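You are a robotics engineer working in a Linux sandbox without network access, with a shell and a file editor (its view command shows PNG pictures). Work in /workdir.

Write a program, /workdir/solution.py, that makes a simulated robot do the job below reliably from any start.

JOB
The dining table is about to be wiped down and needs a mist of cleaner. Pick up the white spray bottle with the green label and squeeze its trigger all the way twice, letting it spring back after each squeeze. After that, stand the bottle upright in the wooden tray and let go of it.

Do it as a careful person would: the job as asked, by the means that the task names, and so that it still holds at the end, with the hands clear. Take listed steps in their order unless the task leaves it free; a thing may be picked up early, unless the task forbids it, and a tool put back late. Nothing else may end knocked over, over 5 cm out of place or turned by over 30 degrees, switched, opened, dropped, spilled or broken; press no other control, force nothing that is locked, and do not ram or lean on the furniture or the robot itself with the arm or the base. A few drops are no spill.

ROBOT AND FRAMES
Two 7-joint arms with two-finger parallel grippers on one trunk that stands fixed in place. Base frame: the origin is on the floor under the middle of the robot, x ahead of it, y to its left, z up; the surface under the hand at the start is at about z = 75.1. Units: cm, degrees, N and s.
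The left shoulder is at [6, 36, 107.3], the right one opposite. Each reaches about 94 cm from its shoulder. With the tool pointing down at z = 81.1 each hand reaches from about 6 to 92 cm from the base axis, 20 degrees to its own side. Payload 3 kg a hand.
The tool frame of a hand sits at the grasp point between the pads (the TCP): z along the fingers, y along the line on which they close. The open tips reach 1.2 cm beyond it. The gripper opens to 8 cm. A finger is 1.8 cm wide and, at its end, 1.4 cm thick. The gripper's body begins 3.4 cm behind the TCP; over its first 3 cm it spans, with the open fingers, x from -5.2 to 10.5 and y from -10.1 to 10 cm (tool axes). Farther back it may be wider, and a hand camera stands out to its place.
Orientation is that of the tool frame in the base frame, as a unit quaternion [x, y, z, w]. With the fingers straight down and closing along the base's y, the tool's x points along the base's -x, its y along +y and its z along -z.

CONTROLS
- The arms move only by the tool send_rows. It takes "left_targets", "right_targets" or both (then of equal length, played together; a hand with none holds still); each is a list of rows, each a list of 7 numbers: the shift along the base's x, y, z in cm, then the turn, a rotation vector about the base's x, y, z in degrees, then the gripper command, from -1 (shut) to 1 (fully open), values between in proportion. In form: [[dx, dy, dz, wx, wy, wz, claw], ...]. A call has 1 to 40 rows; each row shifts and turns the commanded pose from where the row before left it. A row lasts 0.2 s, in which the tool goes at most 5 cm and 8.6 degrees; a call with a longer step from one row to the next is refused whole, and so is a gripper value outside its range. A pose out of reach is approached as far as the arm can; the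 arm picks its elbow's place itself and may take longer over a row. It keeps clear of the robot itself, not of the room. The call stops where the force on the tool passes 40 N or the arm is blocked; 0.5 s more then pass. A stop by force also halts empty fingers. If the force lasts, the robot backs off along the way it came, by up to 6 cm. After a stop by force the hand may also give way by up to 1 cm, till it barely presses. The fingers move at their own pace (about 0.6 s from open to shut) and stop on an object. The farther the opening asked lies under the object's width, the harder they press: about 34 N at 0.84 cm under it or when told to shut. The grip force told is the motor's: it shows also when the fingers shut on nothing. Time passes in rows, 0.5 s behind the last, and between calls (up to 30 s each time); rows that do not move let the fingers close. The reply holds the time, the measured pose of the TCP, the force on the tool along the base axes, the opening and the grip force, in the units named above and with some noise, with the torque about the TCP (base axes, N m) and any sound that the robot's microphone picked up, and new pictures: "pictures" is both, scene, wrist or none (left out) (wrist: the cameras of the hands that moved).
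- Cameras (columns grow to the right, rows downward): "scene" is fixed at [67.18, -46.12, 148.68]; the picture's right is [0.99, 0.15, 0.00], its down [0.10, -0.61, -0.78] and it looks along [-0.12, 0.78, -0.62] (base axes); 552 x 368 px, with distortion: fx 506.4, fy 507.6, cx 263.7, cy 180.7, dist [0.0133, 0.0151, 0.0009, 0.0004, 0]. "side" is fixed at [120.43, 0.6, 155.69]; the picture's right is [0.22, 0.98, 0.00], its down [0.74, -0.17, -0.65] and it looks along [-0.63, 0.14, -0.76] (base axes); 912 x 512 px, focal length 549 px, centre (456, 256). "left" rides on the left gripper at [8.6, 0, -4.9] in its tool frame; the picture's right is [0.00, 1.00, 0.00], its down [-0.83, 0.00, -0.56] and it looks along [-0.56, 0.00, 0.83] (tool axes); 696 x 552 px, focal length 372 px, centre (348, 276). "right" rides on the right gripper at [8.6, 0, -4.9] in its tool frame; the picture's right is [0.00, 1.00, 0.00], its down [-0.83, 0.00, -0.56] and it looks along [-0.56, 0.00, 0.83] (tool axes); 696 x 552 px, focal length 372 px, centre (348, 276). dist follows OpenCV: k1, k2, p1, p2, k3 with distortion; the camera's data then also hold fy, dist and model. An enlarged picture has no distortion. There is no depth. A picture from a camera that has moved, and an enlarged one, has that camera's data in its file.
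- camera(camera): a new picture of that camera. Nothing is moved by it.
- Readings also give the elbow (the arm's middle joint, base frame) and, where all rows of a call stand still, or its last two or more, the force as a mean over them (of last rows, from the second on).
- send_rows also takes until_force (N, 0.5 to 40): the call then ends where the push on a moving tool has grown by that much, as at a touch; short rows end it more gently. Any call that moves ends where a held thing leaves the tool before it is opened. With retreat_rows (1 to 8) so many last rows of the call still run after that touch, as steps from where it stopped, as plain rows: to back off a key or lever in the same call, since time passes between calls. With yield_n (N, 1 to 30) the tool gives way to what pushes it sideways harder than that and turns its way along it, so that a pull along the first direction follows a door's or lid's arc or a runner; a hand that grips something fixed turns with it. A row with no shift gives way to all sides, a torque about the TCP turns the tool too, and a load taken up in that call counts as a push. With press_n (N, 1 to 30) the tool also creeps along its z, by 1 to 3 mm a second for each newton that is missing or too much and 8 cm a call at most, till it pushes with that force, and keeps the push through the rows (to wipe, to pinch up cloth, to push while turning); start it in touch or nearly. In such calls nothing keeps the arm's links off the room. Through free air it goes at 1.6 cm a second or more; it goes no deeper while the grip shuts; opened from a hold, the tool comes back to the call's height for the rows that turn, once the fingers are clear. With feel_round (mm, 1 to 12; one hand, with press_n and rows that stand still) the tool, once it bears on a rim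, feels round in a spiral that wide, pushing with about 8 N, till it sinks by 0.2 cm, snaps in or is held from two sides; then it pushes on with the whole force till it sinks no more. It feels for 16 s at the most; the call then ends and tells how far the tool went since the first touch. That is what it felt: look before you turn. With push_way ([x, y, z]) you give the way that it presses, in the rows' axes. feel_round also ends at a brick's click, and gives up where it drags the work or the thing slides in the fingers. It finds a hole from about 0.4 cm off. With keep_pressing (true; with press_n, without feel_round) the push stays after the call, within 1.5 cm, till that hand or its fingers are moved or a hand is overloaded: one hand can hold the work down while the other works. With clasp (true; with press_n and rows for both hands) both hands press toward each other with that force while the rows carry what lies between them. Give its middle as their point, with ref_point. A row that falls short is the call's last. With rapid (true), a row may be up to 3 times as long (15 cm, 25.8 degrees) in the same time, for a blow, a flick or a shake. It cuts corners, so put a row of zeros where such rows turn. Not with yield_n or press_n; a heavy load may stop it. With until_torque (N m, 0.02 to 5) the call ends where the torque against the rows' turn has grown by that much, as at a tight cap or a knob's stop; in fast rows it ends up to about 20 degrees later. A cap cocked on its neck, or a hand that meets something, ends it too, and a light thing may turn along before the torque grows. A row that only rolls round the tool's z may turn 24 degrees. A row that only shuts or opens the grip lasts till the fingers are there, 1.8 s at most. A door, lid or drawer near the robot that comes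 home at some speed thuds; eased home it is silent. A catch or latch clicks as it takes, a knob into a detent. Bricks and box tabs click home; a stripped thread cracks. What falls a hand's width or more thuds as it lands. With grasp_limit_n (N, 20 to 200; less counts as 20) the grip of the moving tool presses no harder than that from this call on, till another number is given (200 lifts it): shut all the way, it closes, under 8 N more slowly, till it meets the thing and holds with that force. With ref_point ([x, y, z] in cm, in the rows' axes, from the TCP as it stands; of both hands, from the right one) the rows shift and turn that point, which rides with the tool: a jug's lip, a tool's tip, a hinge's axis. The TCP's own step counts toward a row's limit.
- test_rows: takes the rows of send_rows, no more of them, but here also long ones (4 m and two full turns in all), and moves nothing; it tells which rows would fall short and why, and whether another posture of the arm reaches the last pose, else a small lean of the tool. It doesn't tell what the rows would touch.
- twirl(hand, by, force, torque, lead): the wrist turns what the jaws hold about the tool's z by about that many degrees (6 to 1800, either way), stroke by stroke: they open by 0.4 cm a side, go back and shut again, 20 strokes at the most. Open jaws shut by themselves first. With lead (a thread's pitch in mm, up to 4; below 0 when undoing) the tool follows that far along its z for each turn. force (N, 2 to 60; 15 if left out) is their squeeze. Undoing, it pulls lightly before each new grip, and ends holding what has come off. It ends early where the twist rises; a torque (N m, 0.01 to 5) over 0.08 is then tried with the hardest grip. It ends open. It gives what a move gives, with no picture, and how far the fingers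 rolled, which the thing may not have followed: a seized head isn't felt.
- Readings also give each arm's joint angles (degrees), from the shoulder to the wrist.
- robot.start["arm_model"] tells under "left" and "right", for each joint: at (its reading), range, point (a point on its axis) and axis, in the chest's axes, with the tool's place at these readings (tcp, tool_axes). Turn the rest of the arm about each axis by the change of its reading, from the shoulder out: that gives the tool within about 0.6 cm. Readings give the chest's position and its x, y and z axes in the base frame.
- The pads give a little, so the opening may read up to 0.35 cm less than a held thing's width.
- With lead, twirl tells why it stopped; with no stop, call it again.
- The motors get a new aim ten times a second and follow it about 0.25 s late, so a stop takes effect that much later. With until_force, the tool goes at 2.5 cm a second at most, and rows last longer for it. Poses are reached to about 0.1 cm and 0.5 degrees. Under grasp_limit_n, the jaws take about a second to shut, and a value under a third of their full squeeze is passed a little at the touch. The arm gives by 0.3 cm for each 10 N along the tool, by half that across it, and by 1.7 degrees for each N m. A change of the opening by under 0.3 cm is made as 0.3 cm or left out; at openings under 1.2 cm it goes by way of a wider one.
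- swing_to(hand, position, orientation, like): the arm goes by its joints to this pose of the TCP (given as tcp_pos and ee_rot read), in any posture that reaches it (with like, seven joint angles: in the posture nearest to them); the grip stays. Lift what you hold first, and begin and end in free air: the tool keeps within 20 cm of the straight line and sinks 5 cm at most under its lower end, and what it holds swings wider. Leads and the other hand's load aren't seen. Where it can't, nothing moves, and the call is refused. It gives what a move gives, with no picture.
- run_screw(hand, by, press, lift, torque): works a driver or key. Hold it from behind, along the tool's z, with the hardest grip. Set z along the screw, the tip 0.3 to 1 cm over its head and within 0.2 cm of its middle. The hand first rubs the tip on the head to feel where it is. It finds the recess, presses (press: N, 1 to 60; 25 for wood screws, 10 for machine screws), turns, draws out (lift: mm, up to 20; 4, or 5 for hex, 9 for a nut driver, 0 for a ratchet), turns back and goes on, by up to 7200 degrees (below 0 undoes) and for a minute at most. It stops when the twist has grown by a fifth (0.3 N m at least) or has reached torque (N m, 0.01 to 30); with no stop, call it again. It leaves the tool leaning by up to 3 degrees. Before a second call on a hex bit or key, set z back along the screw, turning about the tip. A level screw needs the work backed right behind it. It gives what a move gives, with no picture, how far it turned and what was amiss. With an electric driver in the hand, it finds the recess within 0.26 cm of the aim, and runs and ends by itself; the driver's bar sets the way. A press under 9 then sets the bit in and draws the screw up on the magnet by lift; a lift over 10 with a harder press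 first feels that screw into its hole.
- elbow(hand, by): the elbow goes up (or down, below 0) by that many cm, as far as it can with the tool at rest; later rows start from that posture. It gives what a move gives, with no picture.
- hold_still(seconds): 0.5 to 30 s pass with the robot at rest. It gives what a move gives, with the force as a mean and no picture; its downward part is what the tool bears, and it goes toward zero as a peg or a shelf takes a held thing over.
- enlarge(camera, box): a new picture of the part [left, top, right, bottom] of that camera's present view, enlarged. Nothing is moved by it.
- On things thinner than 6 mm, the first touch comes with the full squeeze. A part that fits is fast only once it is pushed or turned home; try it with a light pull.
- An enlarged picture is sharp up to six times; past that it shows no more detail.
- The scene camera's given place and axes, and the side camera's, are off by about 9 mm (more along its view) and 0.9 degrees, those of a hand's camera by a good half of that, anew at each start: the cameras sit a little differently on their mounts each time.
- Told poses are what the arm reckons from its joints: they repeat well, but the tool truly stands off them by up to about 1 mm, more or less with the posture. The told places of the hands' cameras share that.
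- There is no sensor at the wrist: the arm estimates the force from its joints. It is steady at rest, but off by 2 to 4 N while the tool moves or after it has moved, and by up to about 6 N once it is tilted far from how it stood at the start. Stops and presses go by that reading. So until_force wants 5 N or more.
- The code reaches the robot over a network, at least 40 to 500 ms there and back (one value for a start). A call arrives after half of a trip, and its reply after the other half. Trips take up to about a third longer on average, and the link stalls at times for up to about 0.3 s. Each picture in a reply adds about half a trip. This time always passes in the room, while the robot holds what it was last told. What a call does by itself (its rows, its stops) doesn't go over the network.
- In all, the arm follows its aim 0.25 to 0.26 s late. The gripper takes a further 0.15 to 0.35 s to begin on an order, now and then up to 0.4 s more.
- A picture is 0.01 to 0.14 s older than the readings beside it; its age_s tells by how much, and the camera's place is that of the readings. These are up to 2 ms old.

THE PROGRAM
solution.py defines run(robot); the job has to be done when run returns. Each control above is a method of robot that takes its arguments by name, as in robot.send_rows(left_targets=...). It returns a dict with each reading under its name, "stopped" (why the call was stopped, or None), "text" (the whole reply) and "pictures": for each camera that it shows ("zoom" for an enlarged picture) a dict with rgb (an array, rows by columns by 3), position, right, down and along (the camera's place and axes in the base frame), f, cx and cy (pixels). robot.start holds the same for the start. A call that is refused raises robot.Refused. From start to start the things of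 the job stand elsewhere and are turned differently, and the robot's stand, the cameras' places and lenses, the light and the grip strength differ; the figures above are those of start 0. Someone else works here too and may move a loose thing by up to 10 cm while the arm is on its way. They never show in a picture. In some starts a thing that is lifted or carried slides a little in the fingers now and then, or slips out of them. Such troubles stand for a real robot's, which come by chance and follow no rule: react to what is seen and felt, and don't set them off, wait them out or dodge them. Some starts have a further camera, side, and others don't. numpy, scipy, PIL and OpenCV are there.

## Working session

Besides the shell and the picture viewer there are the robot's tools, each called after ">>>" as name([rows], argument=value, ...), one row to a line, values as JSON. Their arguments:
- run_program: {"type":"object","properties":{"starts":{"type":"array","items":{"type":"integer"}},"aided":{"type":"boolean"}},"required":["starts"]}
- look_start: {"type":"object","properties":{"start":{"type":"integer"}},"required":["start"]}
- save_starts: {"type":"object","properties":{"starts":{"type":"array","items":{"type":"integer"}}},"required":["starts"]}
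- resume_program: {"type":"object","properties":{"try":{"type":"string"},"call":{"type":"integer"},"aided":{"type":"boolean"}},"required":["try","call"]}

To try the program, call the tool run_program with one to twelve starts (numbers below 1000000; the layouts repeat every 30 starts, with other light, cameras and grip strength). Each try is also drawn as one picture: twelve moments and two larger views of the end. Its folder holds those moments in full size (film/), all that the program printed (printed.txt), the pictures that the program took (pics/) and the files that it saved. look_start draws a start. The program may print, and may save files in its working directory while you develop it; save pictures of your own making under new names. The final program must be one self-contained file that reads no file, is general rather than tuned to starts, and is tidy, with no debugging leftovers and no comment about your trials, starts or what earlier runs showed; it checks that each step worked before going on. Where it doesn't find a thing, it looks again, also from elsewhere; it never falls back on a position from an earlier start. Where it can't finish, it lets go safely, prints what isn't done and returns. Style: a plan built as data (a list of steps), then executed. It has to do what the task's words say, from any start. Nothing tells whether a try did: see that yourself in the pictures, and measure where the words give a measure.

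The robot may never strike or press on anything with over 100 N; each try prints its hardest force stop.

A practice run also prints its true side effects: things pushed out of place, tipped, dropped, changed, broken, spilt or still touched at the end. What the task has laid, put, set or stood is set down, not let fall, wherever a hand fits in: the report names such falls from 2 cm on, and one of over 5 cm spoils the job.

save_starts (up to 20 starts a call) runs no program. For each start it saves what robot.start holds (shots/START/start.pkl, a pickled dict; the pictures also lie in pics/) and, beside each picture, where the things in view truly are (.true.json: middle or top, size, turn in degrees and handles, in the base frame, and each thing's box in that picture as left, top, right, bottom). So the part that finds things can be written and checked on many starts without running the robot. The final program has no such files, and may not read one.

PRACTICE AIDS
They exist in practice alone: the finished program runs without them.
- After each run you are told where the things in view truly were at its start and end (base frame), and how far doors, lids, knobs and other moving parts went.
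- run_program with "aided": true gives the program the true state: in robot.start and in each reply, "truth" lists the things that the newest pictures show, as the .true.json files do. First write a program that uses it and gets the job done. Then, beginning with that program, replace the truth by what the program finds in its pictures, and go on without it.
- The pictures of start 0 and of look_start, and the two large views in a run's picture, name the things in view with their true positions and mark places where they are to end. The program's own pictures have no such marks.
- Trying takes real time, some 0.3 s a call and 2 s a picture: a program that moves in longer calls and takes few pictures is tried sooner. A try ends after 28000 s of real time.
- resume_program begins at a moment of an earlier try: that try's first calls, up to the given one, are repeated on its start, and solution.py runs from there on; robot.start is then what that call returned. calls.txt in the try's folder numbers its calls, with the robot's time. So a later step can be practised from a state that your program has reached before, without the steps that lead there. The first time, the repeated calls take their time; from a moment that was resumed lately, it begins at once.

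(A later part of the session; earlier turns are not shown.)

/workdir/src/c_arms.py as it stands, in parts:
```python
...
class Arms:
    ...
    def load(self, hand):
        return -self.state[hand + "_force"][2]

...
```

>>> run_program(starts=[132,133,134,135,136,137,138,139,140,141,142,143])

```text
start 132: the program ran to its end; ended at 80 s after 47 calls; force stops 0; side effects: none; picture: runs/023_start132/film.png
truly, at the start (base frame, cm): spray bottle middle [54.3, -13.8, 88.6], turned -128.0 degrees; spray bottle trigger middle [56.5, -10.9, 97.6], turned to -0.0 degrees (shut 0.0, open 20.0); wooden tray middle [68.1, 26.0, 78.2], turned -90.0 degrees; dirty fork middle [57.0, -49.2, 76.2], turned -8.0 degrees
truly, at the end (base frame, cm): spray bottle middle [68.8, 24.0, 89.5], turned -180.0 degrees; spray bottle trigger middle [72.5, 24.0, 98.5], turned to -0.0 degrees (shut 0.0, open 20.0); wooden tray middle [68.1, 26.0, 78.2], turned -90.0 degrees
truly, parts that move: spray bottle trigger turns from 0 (shut) to 20 (open) degrees: -0 at the start, -0 to 20 on the way, -0 at the end
Done: the trigger was squeezed twice and the bottle stands in the tray.

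start 133: the program ran to its end; ended at 73 s after 46 calls; force stops 0; side effects: none; picture: runs/023_start133/film.png
truly, at the start (base frame, cm): spray bottle middle [80.7, -23.7, 88.6], turned -145.0 degrees; spray bottle trigger middle [83.7, -21.6, 97.6], turned to -0.0 degrees (shut 0.0, open 20.0); wooden tray middle [65.0, 16.5, 78.2], turned -84.0 degrees; dirty fork middle [52.0, -47.8, 76.2], turned -8.0 degrees; used plate middle [53.5, -61.8, 76.1], turned -90.0 degrees
truly, at the end (base frame, cm): spray bottle middle [66.3, 9.0, 89.5], turned 180.0 degrees; spray bottle trigger middle [70.0, 9.0, 98.5], turned to -0.0 degrees (shut 0.0, open 20.0); wooden tray middle [65.0, 16.5, 78.2], turned -84.0 degrees
truly, parts that move: spray bottle trigger turns from 0 (shut) to 20 (open) degrees: -0 at the start, -0 to 20 on the way, -0 at the end
Done: the trigger was squeezed twice and the bottle stands in the tray.

start 134: the program ran to its end; ended at 88 s after 50 calls; force stops 0; side effects: none; picture: runs/023_start134/film.png
truly, at the start (base frame, cm): spray bottle middle [73.7, -7.2, 88.6], turned -12.0 degrees; spray bottle trigger middle [70.1, -6.4, 97.6], turned to -0.0 degrees (shut 0.0, open 20.0); wooden tray middle [74.9, 33.6, 78.2], turned -83.0 degrees; dirty fork middle [57.0, -48.9, 76.2], turned -8.0 degrees
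truly, at the end (base frame, cm): spray bottle middle [75.9, 31.6, 89.5], turned 180.0 degrees; spray bottle trigger middle [79.5, 31.6, 98.5], turned to -0.0 degrees (shut 0.0, open 20.0); wooden tray middle [74.9, 33.6, 78.2], turned -83.0 degrees
truly, parts that move: spray bottle trigger turns from 0 (shut) to 20 (open) degrees: -0 at the start, -0 to 20 on the way, -0 at the end
Done: the trigger was squeezed twice and the bottle stands in the tray.

start 135: the program ran to its end; ended at 100 s after 64 calls; force stops 0; side effects: none; picture: runs/023_start135/film.png
truly, at the start (base frame, cm): spray bottle middle [63.6, -14.9, 88.6], turned -71.0 degrees; spray bottle trigger middle [62.4, -11.4, 97.6], turned to -0.0 degrees (shut 0.0, open 20.0); wooden tray middle [58.5, 30.8, 78.2], turned -62.0 degrees
truly, at the end (base frame, cm): spray bottle middle [60.0, 29.2, 89.5], turned -180.0 degrees; spray bottle trigger middle [63.7, 29.2, 98.5], turned to -0.0 degrees (shut 0.0, open 20.0); wooden tray middle [58.5, 30.8, 78.2], turned -62.0 degrees
truly, parts that move: spray bottle trigger turns from 0 (shut) to 20 (open) degrees: -0 at the start, -0 to 20 on the way, -0 at the end
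Setback: stopped in row 19 (right hand): the held thing left the tool; the commanded pose is now the measured one
Done: the trigger was squeezed twice and the bottle stands in the tray.

start 136: the program ran to its end; ended at 75 s after 47 calls; force stops 0; side effects: none; picture: runs/023_start136/film.png
truly, at the start (base frame, cm): spray bottle middle [63.1, -18.7, 88.6], turned 41.0 degrees; spray bottle trigger middle [60.3, -21.1, 97.6], turned to -0.0 degrees (shut 0.0, open 20.0); wooden tray middle [72.4, 23.2, 78.2], turned -169.0 degrees
truly, at the end (base frame, cm): spray bottle middle [62.5, 13.0, 89.5], turned -180.0 degrees; spray bottle trigger middle [66.1, 13.1, 98.5], turned to -0.0 degrees (shut 0.0, open 20.0); wooden tray middle [72.4, 23.2, 78.2], turned -169.0 degrees
truly, parts that move: spray bottle trigger turns from 0 (shut) to 20 (open) degrees: -0 at the start, -0 to 20 on the way, -0 at the end
Done: the trigger was squeezed twice and the bottle stands in the tray.

start 137: the program ran to its end; ended at 86 s after 46 calls; force stops 0; side effects: none; picture: runs/023_start137/film.png
truly, at the start (base frame, cm): spray bottle middle [54.5, 1.5, 88.6], turned -46.0 degrees; spray bottle trigger middle [52.0, 4.1, 97.6], turned to -0.0 degrees (shut 0.0, open 20.0); wooden tray middle [70.0, 25.5, 78.2], turned 0.0 degrees
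truly, at the end (base frame, cm): spray bottle middle [70.6, 23.6, 89.5], turned 180.0 degrees; spray bottle trigger middle [74.3, 23.6, 98.5], turned to -0.0 degrees (shut 0.0, open 20.0); wooden tray middle [70.0, 25.5, 78.2], turned 0.0 degrees
truly, parts that move: spray bottle trigger turns from 0 (shut) to 20 (open) degrees: -0 at the start, -0 to 20 on the way, -0 at the end
Done: the trigger was squeezed twice and the bottle stands in the tray.

start 138: the program ran to its end; ended at 78 s after 47 calls; force stops 0; side effects: none; picture: runs/023_start138/film.png
truly, at the start (base frame, cm): spray bottle middle [70.1, -14.0, 88.6], turned 141.0 degrees; spray bottle trigger middle [72.9, -16.3, 97.6], turned to -0.0 degrees (shut 0.0, open 20.0); wooden tray middle [66.2, 29.4, 78.2], turned 73.0 degrees; dirty fork middle [57.0, -35.3, 76.2], turned -8.0 degrees
truly, at the end (base frame, cm): spray bottle middle [66.1, 27.5, 89.5], turned 180.0 degrees; spray bottle trigger middle [69.7, 27.5, 98.5], turned to -0.0 degrees (shut 0.0, open 20.0); wooden tray middle [66.2, 29.4, 78.2], turned 73.0 degrees
truly, parts that move: spray bottle trigger turns from 0 (shut) to 20 (open) degrees: -0 at the start, -0 to 20 on the way, -0 at the end
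Done: the trigger was squeezed twice and the bottle stands in the tray.

start 139: the program ran to its end; ended at 93 s after 46 calls; force stops 0; side effects: none; picture: runs/023_start139/film.png
truly, at the start (base frame, cm): spray bottle middle [74.0, 7.6, 88.6], turned -11.0 degrees; spray bottle trigger middle [70.4, 8.3, 97.6], turned to -0.0 degrees (shut 0.0, open 20.0); wooden tray middle [68.6, 35.0, 78.2], turned 5.0 degrees
truly, at the end (base frame, cm): spray bottle middle [69.2, 33.0, 89.5], turned 180.0 degrees; spray bottle trigger middle [72.9, 33.0, 98.5], turned to -0.0 degrees (shut 0.0, open 20.0); wooden tray middle [68.6, 35.0, 78.2], turned 5.0 degrees
truly, parts that move: spray bottle trigger turns from 0 (shut) to 20 (open) degrees: -0 at the start, -0 to 20 on the way, -0 at the end
Done: the trigger was squeezed twice and the bottle stands in the tray.

start 140: the program ran to its end; ended at 163 s after 98 calls; force stops 0; side effects: none; picture: runs/023_start140/film.png
truly, at the start (base frame, cm): spray bottle middle [75.4, -13.0, 88.6], turned 38.0 degrees; spray bottle trigger middle [72.5, -15.3, 97.6], turned to -0.0 degrees (shut 0.0, open 20.0); wooden tray middle [60.4, 27.5, 78.2], turned 115.0 degrees
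truly, at the end (base frame, cm): spray bottle middle [64.5, 20.6, 89.5], turned -150.0 degrees; spray bottle trigger middle [67.7, 22.4, 98.5], turned to -0.0 degrees (shut 0.0, open 20.0); wooden tray middle [60.4, 27.5, 78.2], turned 115.0 degrees
truly, parts that move: spray bottle trigger turns from 0 (shut) to 20 (open) degrees: -0 at the start, -0 to 20 on the way, -0 at the end
Setback: stopped in row 22 (right hand): the held thing left the tool; the commanded pose is now the measured one
Setback: the bottle isn't in the fingers
Setback: the bottle isn't in the fingers
Done: the trigger was squeezed twice and the bottle stands in the tray.

start 141: the program ran to its end; ended at 172 s after 90 calls; force stops 0; side effects: none; picture: runs/023_start141/film.png
truly, at the start (base frame, cm): spray bottle middle [56.6, -0.5, 88.6], turned -77.0 degrees; spray bottle trigger middle [55.8, 3.1, 97.6], turned to -0.0 degrees (shut 0.0, open 20.0); wooden tray middle [71.7, 35.9, 78.2], turned 141.0 degrees; dirty fork middle [62.0, -36.7, 76.2], turned -8.0 degrees
truly, at the end (base frame, cm): spray bottle middle [71.9, 35.7, 89.5], turned 180.0 degrees; spray bottle trigger middle [75.6, 35.7, 98.5], turned to -0.0 degrees (shut 0.0, open 20.0); wooden tray middle [71.7, 35.9, 78.2], turned 141.0 degrees
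truly, parts that move: spray bottle trigger turns from 0 (shut) to 20 (open) degrees: -0 at the start, -0 to 20 on the way, -0 at the end
Setback: the bottle isn't in the fingers
Setback: the bottle has slid too far in the fingers
Done: the trigger was squeezed twice and the bottle stands in the tray.

start 142: the program ran to its end; ended at 105 s after 62 calls; force stops 0; side effects: none; picture: runs/023_start142/film.png
truly, at the start (base frame, cm): spray bottle middle [51.0, 6.1, 88.6], turned 131.0 degrees; spray bottle trigger middle [53.4, 3.3, 97.6], turned to -0.0 degrees (shut 0.0, open 20.0); wooden tray middle [62.3, 33.2, 78.2], turned 8.0 degrees
truly, at the end (base frame, cm): spray bottle middle [63.1, 31.3, 89.5], turned 180.0 degrees; spray bottle trigger middle [66.7, 31.3, 98.5], turned to -0.0 degrees (shut 0.0, open 20.0); wooden tray middle [62.3, 33.2, 78.2], turned 8.0 degrees
truly, parts that move: spray bottle trigger turns from 0 (shut) to 20 (open) degrees: -0 at the start, -0 to 20 on the way, -0 at the end
Setback: the bottle isn't in the fingers
Done: the trigger was squeezed twice and the bottle stands in the tray.

start 143: the program ran to its end; ended at 83 s after 46 calls; force stops 0; side effects: none; picture: runs/023_start143/film.png
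truly, at the start (base frame, cm): spray bottle middle [44.4, -13.9, 88.6], turned 93.0 degrees; spray bottle trigger middle [44.6, -17.6, 97.6], turned to -0.0 degrees (shut 0.0, open 20.0); wooden tray middle [59.4, 17.6, 78.2], turned 21.0 degrees
truly, at the end (base frame, cm): spray bottle middle [60.6, 15.9, 89.5], turned 180.0 degrees; spray bottle trigger middle [64.3, 15.9, 98.5], turned to -0.0 degrees (shut 0.0, open 20.0); wooden tray middle [59.4, 17.6, 78.2], turned 21.0 degrees
truly, parts that move: spray bottle trigger turns from 0 (shut) to 20 (open) degrees: -0 at the start, -0 to 20 on the way, -0 at the end
Done: the trigger was squeezed twice and the bottle stands in the tray.
```

>>> run_program(starts=[144,145,146,147,148,149,5003,70411,123457,400122,777777,999985])

```text
start 144: the program ran to its end; ended at 116 s after 65 calls; force stops 0; side effects: none; picture: runs/024_start144/film.png
truly, at the start (base frame, cm): spray bottle middle [74.3, -8.7, 88.6], turned -84.0 degrees; spray bottle trigger middle [73.9, -5.0, 97.6], turned to -0.0 degrees (shut 0.0, open 20.0); wooden tray middle [79.0, 27.2, 78.2], turned -93.0 degrees
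truly, at the end (base frame, cm): spray bottle middle [79.3, 24.9, 89.5], turned 165.0 degrees; spray bottle trigger middle [82.9, 24.0, 98.5], turned to -0.0 degrees (shut 0.0, open 20.0); wooden tray middle [79.0, 27.2, 78.2], turned -93.0 degrees
truly, parts that move: spray bottle trigger turns from 0 (shut) to 20 (open) degrees: -0 at the start, -0 to 20 on the way, -0 at the end
Done: the trigger was squeezed twice and the bottle stands in the tray.

start 145: the program ran to its end; ended at 74 s after 47 calls; force stops 0; side effects: none; picture: runs/024_start145/film.png
truly, at the start (base frame, cm): spray bottle middle [85.6, -23.3, 88.6], turned -134.0 degrees; spray bottle trigger middle [88.1, -20.7, 97.6], turned to -0.0 degrees (shut 0.0, open 20.0); wooden tray middle [71.9, 18.1, 78.2], turned 71.0 degrees; dirty fork middle [62.0, -48.1, 76.2], turned -8.0 degrees
truly, at the end (base frame, cm): spray bottle middle [70.2, 12.6, 89.5], turned -165.0 degrees; spray bottle trigger middle [73.7, 13.6, 98.5], turned to -0.0 degrees (shut 0.0, open 20.0); wooden tray middle [71.9, 18.1, 78.2], turned 71.0 degrees
truly, parts that move: spray bottle trigger turns from 0 (shut) to 20 (open) degrees: -0 at the start, -0 to 20 on the way, -0 at the end
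Done: the trigger was squeezed twice and the bottle stands in the tray.

start 146: the program ran to its end; ended at 153 s after 99 calls; force stops 0; side effects: none; picture: runs/024_start146/film.png
truly, at the start (base frame, cm): spray bottle middle [73.7, -6.3, 88.6], turned -121.0 degrees; spray bottle trigger middle [75.6, -3.2, 97.6], turned to -0.0 degrees (shut 0.0, open 20.0); wooden tray middle [65.8, 34.0, 78.2], turned -19.0 degrees; dirty fork middle [57.0, -43.0, 76.2], turned -8.0 degrees
truly, at the end (base frame, cm): spray bottle middle [67.6, 31.3, 89.5], turned 180.0 degrees; spray bottle trigger middle [71.3, 31.3, 98.5], turned to -0.0 degrees (shut 0.0, open 20.0); wooden tray middle [65.8, 34.0, 78.2], turned -19.0 degrees
truly, parts that move: spray bottle trigger turns from 0 (shut) to 20 (open) degrees: -0 at the start, -0 to 20 on the way, -0 at the end
Setback: the bottle isn't in the fingers
Setback: stopped in row 9 (left hand): the held thing left the tool; the commanded pose is now the measured one
Done: the trigger was squeezed twice and the bottle stands in the tray.

start 147: the program ran to its end; ended at 73 s after 46 calls; force stops 0; side effects: none; picture: runs/024_start147/film.png
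truly, at the start (base frame, cm): spray bottle middle [50.7, -14.1, 88.6], turned -1.0 degrees; spray bottle trigger middle [47.1, -14.1, 97.6], turned to -0.0 degrees (shut 0.0, open 20.0); wooden tray middle [62.2, 23.6, 78.2], turned 156.0 degrees
truly, at the end (base frame, cm): spray bottle middle [63.7, 20.7, 89.5], turned 165.0 degrees; spray bottle trigger middle [67.3, 19.7, 98.5], turned to -0.0 degrees (shut 0.0, open 20.0); wooden tray middle [62.2, 23.6, 78.2], turned 156.0 degrees
truly, parts that move: spray bottle trigger turns from 0 (shut) to 20 (open) degrees: -0 at the start, -0 to 20 on the way, -0 at the end
Done: the trigger was squeezed twice and the bottle stands in the tray.

start 148: the program ran to its end; ended at 75 s after 46 calls; force stops 0; side effects: none; picture: runs/024_start148/film.png
truly, at the start (base frame, cm): spray bottle middle [50.4, -16.6, 88.6], turned -119.0 degrees; spray bottle trigger middle [52.2, -13.4, 97.6], turned to -0.0 degrees (shut 0.0, open 20.0); wooden tray middle [72.8, 32.8, 78.2], turned 46.0 degrees
truly, at the end (base frame, cm): spray bottle middle [73.6, 33.0, 89.5], turned -180.0 degrees; spray bottle trigger middle [77.2, 33.0, 98.5], turned to -0.0 degrees (shut 0.0, open 20.0); wooden tray middle [72.8, 32.8, 78.2], turned 46.0 degrees
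truly, parts that move: spray bottle trigger turns from 0 (shut) to 20 (open) degrees: -0 at the start, -0 to 20 on the way, -0 at the end
Done: the trigger was squeezed twice and the bottle stands in the tray.

start 149: the program ran to its end; ended at 127 s after 85 calls; force stops 0; side effects: none; picture: runs/024_start149/film.png
truly, at the start (base frame, cm): spray bottle middle [64.8, -1.6, 88.6], turned 170.0 degrees; spray bottle trigger middle [68.5, -2.2, 97.6], turned to -0.0 degrees (shut 0.0, open 20.0); wooden tray middle [76.3, 35.4, 78.2], turned -6.0 degrees
truly, at the end (base frame, cm): spray bottle middle [76.3, 33.7, 89.5], turned 180.0 degrees; spray bottle trigger middle [80.0, 33.7, 98.5], turned to -0.0 degrees (shut 0.0, open 20.0); wooden tray middle [76.3, 35.4, 78.2], turned -6.0 degrees
truly, parts that move: spray bottle trigger turns from 0 (shut) to 20 (open) degrees: -0 at the start, -0 to 20 on the way, -0 at the end
Setback: the bottle isn't in the fingers
Setback: the bottle isn't in the fingers
Done: the trigger was squeezed twice and the bottle stands in the tray.

start 5003: the program ran to its end; ended at 112 s after 62 calls; force stops 0; side effects: none; picture: runs/024_start5003/film.png
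truly, at the start (base frame, cm): spray bottle middle [44.4, -13.9, 88.6], turned 93.0 degrees; spray bottle trigger middle [44.6, -17.6, 97.6], turned to -0.0 degrees (shut 0.0, open 20.0); wooden tray middle [59.4, 17.6, 78.2], turned 21.0 degrees; dirty fork middle [49.0, -52.5, 76.2], turned -8.0 degrees
truly, at the end (base frame, cm): spray bottle middle [60.4, 15.6, 89.5], turned -180.0 degrees; spray bottle trigger middle [64.1, 15.7, 98.5], turned to -0.0 degrees (shut 0.0, open 20.0); wooden tray middle [59.4, 17.6, 78.2], turned 21.0 degrees
truly, parts that move: spray bottle trigger turns from 0 (shut) to 20 (open) degrees: -0 at the start, -0 to 20 on the way, -0 at the end
Setback: the bottle isn't in the fingers
Done: the trigger was squeezed twice and the bottle stands in the tray.

start 70411: the program ran to its end; ended at 85 s after 46 calls; force stops 0; side effects: none; picture: runs/024_start70411/film.png
truly, at the start (base frame, cm): spray bottle middle [47.6, -21.2, 88.6], turned -175.0 degrees; spray bottle trigger middle [51.3, -20.9, 97.6], turned to -0.0 degrees (shut 0.0, open 20.0); wooden tray middle [65.6, 15.7, 78.2], turned 2.0 degrees
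truly, at the end (base frame, cm): spray bottle middle [62.2, 13.6, 89.5], turned -180.0 degrees; spray bottle trigger middle [65.8, 13.6, 98.5], turned to -0.0 degrees (shut 0.0, open 20.0); wooden tray middle [65.6, 15.7, 78.2], turned 2.0 degrees
truly, parts that move: spray bottle trigger turns from 0 (shut) to 20 (open) degrees: -0 at the start, -0 to 20 on the way, -0 at the end
Done: the trigger was squeezed twice and the bottle stands in the tray.

start 123457: the program ran to its end; ended at 74 s after 46 calls; force stops 0; side effects: none; picture: runs/024_start123457/film.png
truly, at the start (base frame, cm): spray bottle middle [72.8, -0.6, 88.6], turned 128.0 degrees; spray bottle trigger middle [75.0, -3.5, 97.6], turned to -0.0 degrees (shut 0.0, open 20.0); wooden tray middle [65.8, 29.5, 78.2], turned -16.0 degrees; dirty fork middle [52.0, -39.6, 76.2], turned -8.0 degrees
truly, at the end (base frame, cm): spray bottle middle [65.8, 27.8, 89.5], turned 180.0 degrees; spray bottle trigger middle [69.4, 27.7, 98.5], turned to -0.0 degrees (shut 0.0, open 20.0); wooden tray middle [65.8, 29.5, 78.2], turned -16.0 degrees
truly, parts that move: spray bottle trigger turns from 0 (shut) to 20 (open) degrees: -0 at the start, -0 to 20 on the way, -0 at the end
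Done: the trigger was squeezed twice and the bottle stands in the tray.

start 400122: the program ran to its end; ended at 70 s after 47 calls; force stops 0; side effects: none; picture: runs/024_start400122/film.png
truly, at the start (base frame, cm): spray bottle middle [54.3, -13.8, 88.6], turned -128.0 degrees; spray bottle trigger middle [56.5, -10.9, 97.6], turned to -0.0 degrees (shut 0.0, open 20.0); wooden tray middle [68.1, 26.0, 78.2], turned -90.0 degrees
truly, at the end (base frame, cm): spray bottle middle [68.6, 24.1, 89.5], turned -180.0 degrees; spray bottle trigger middle [72.2, 24.1, 98.5], turned to -0.0 degrees (shut 0.0, open 20.0); wooden tray middle [68.1, 26.0, 78.2], turned -90.0 degrees
truly, parts that move: spray bottle trigger turns from 0 (shut) to 20 (open) degrees: -0 at the start, -0 to 20 on the way, -0 at the end
Done: the trigger was squeezed twice and the bottle stands in the tray.

start 777777: the program ran to its end; ended at 81 s after 46 calls; force stops 0; side effects: none; picture: runs/024_start777777/film.png
truly, at the start (base frame, cm): spray bottle middle [50.7, -14.1, 88.6], turned -1.0 degrees; spray bottle trigger middle [47.1, -14.1, 97.6], turned to -0.0 degrees (shut 0.0, open 20.0); wooden tray middle [62.2, 23.6, 78.2], turned 156.0 degrees
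truly, at the end (base frame, cm): spray bottle middle [63.5, 20.8, 89.5], turned 165.0 degrees; spray bottle trigger middle [67.1, 19.8, 98.5], turned to -0.0 degrees (shut 0.0, open 20.0); wooden tray middle [62.2, 23.6, 78.2], turned 156.0 degrees
truly, parts that move: spray bottle trigger turns from 0 (shut) to 20 (open) degrees: -0 at the start, -0 to 20 on the way, -0 at the end
Done: the trigger was squeezed twice and the bottle stands in the tray.

start 999985: the program ran to its end; ended at 82 s after 47 calls; force stops 0; side effects: none; picture: runs/024_start999985/film.png
truly, at the start (base frame, cm): spray bottle middle [85.6, -23.3, 88.6], turned -134.0 degrees; spray bottle trigger middle [88.1, -20.7, 97.6], turned to -0.0 degrees (shut 0.0, open 20.0); wooden tray middle [71.9, 18.1, 78.2], turned 71.0 degrees; dirty fork middle [62.0, -48.1, 76.2], turned -8.0 degrees
truly, at the end (base frame, cm): spray bottle middle [69.9, 10.9, 89.5], turned -165.0 degrees; spray bottle trigger middle [73.5, 11.8, 98.5], turned to -0.0 degrees (shut 0.0, open 20.0); wooden tray middle [71.9, 18.1, 78.2], turned 71.0 degrees
truly, parts that move: spray bottle trigger turns from 0 (shut) to 20 (open) degrees: -0 at the start, -0 to 20 on the way, -0 at the end
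Done: the trigger was squeezed twice and the bottle stands in the tray.
```

```bash
cd /workdir; python3 - <<'E'
import glob,json,cv2,numpy as np
D=[d for b in ('018','023','024') for d in sorted(glob.glob(f'runs/{b}_*'))]
S=[d for d in D if 'Setback' in open(d+'/printed.txt').read()]
print(len(D),len(S),sum('all the way' in open(d+'/printed.txt').read() or 'spring' in open(d+'/printed.txt').read() for d in D))
rows=[]
for d in S:
    r=np.hstack([cv2.resize(cv2.imread(f),(165,110),interpolation=cv2.INTER_AREA) for f in sorted(glob.glob(d+'/film/*.png'))[1:12]])
    cv2.putText(r,d.split('start')[1],(2,14),0,0.5,(0,255,255),2); rows.append(r)
cv2.imwrite('/tmp/slips.png',np.vstack(rows))
up=lambda d:[f[:-5]+'.png' for f in sorted(glob.glob(d+'/pics/*.json')) if 'true' not in f and json.load(open(f))['along'][2]>0]
try:
    print([len(up(d)) for d in D])
    last=[d for d in D if '024' in d]
    t=[np.hstack([cv2.resize(cv2.imread(f),(150,119),interpolation=cv2.INTER_AREA) for f in up(d)[-4:]]) for d in last]
    cv2.imwrite('/tmp/trig.png',np.vstack([np.hstack(t[i:i+3]) for i in range(0,12,3)]))
except Exception as e: print(repr(e), open(glob.glob(D[0]+'/pics/*.json')[0]).read()[:400])
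E
```

```text
36 11 0
[4, 4, 4, 5, 4, 4, 4, 4, 4, 4, 4, 4, 4, 4, 4, 4, 4, 4, 4, 4, 4, 5, 4, 4, 4, 4, 4, 4, 4, 4, 4, 4, 4, 4, 4, 4]
```

View /tmp/slips.png

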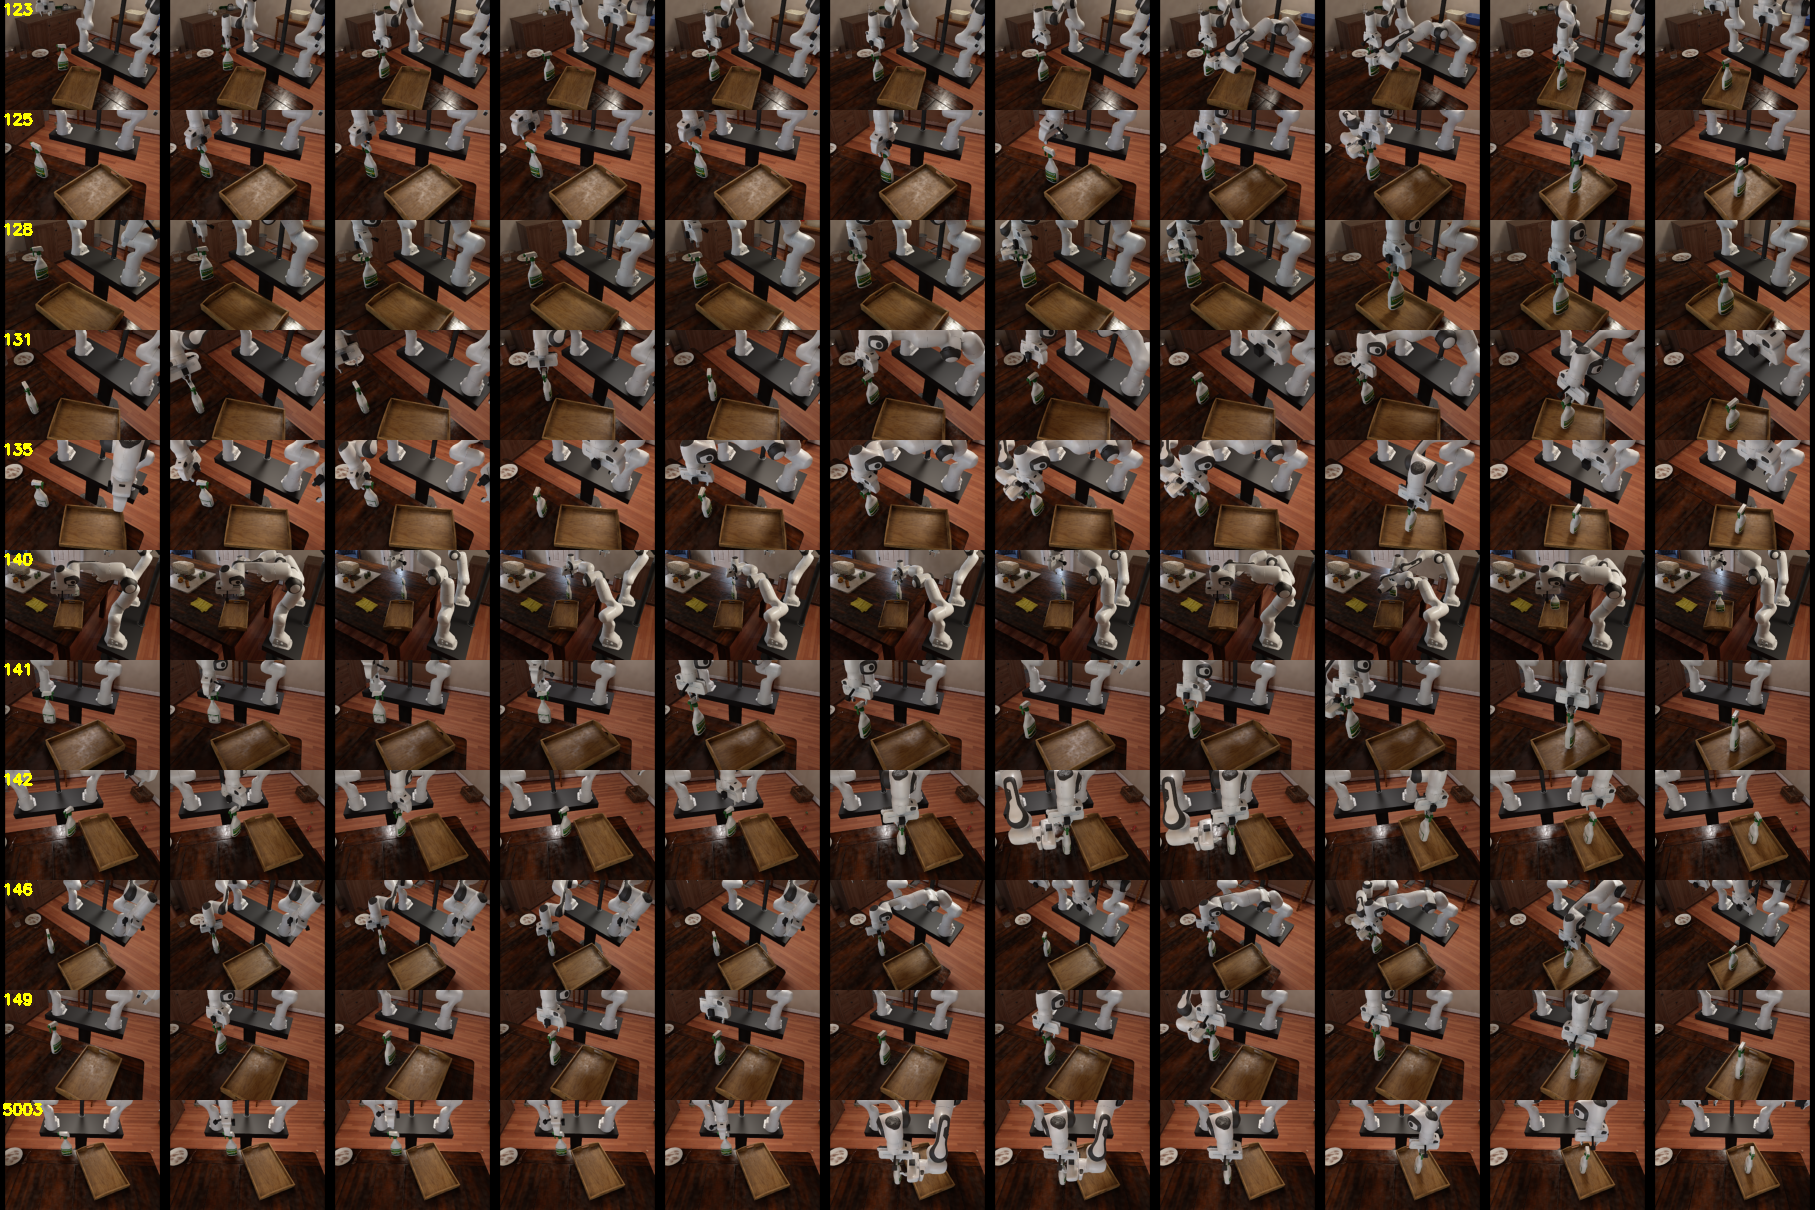

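View /tmp/trig.png

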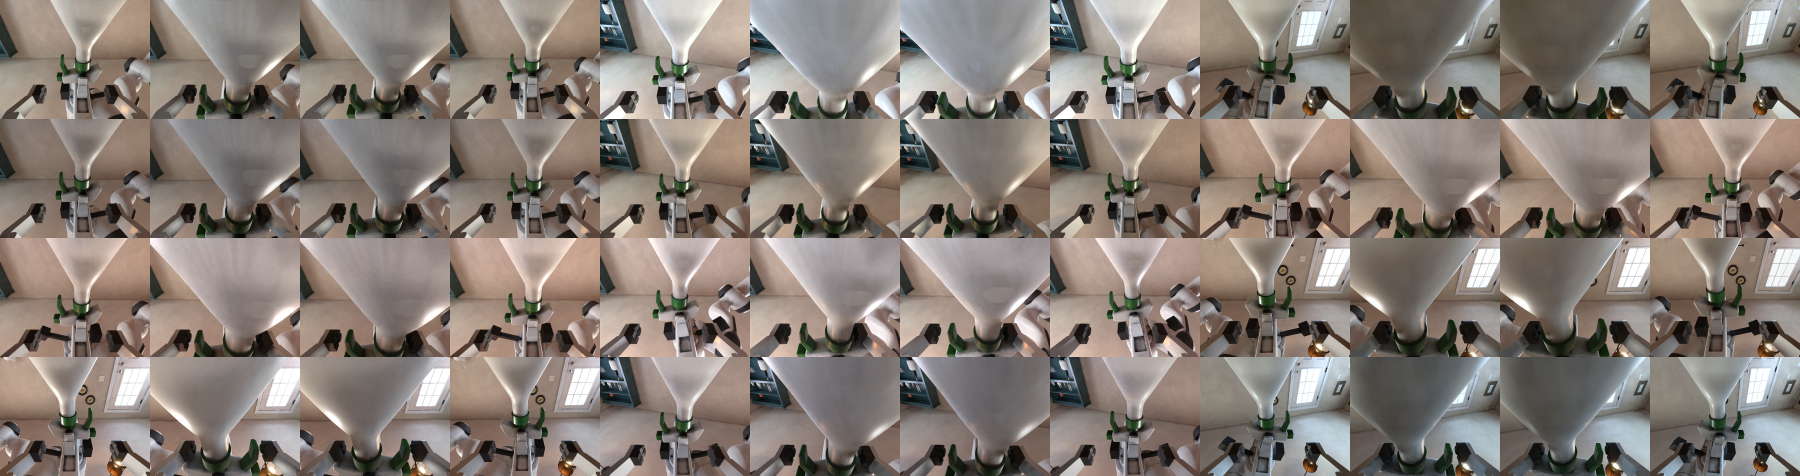

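```bash
cd /workdir; cmp solution.py runs/024_start999985/solution.py && echo identical; python3 dev/lint.py x; wc -l solution.py; grep -n -e 'print(' -e truth -e 'open(' -e DEV solution.py; cat runs/0{18,23,24}_*/printed.txt | grep -c Setback
```

```text
identical
1165 solution.py
1123:                print("Setback:", setback)
1163:            print("Setback:", setback)
1165:    print(job.report())
19
```

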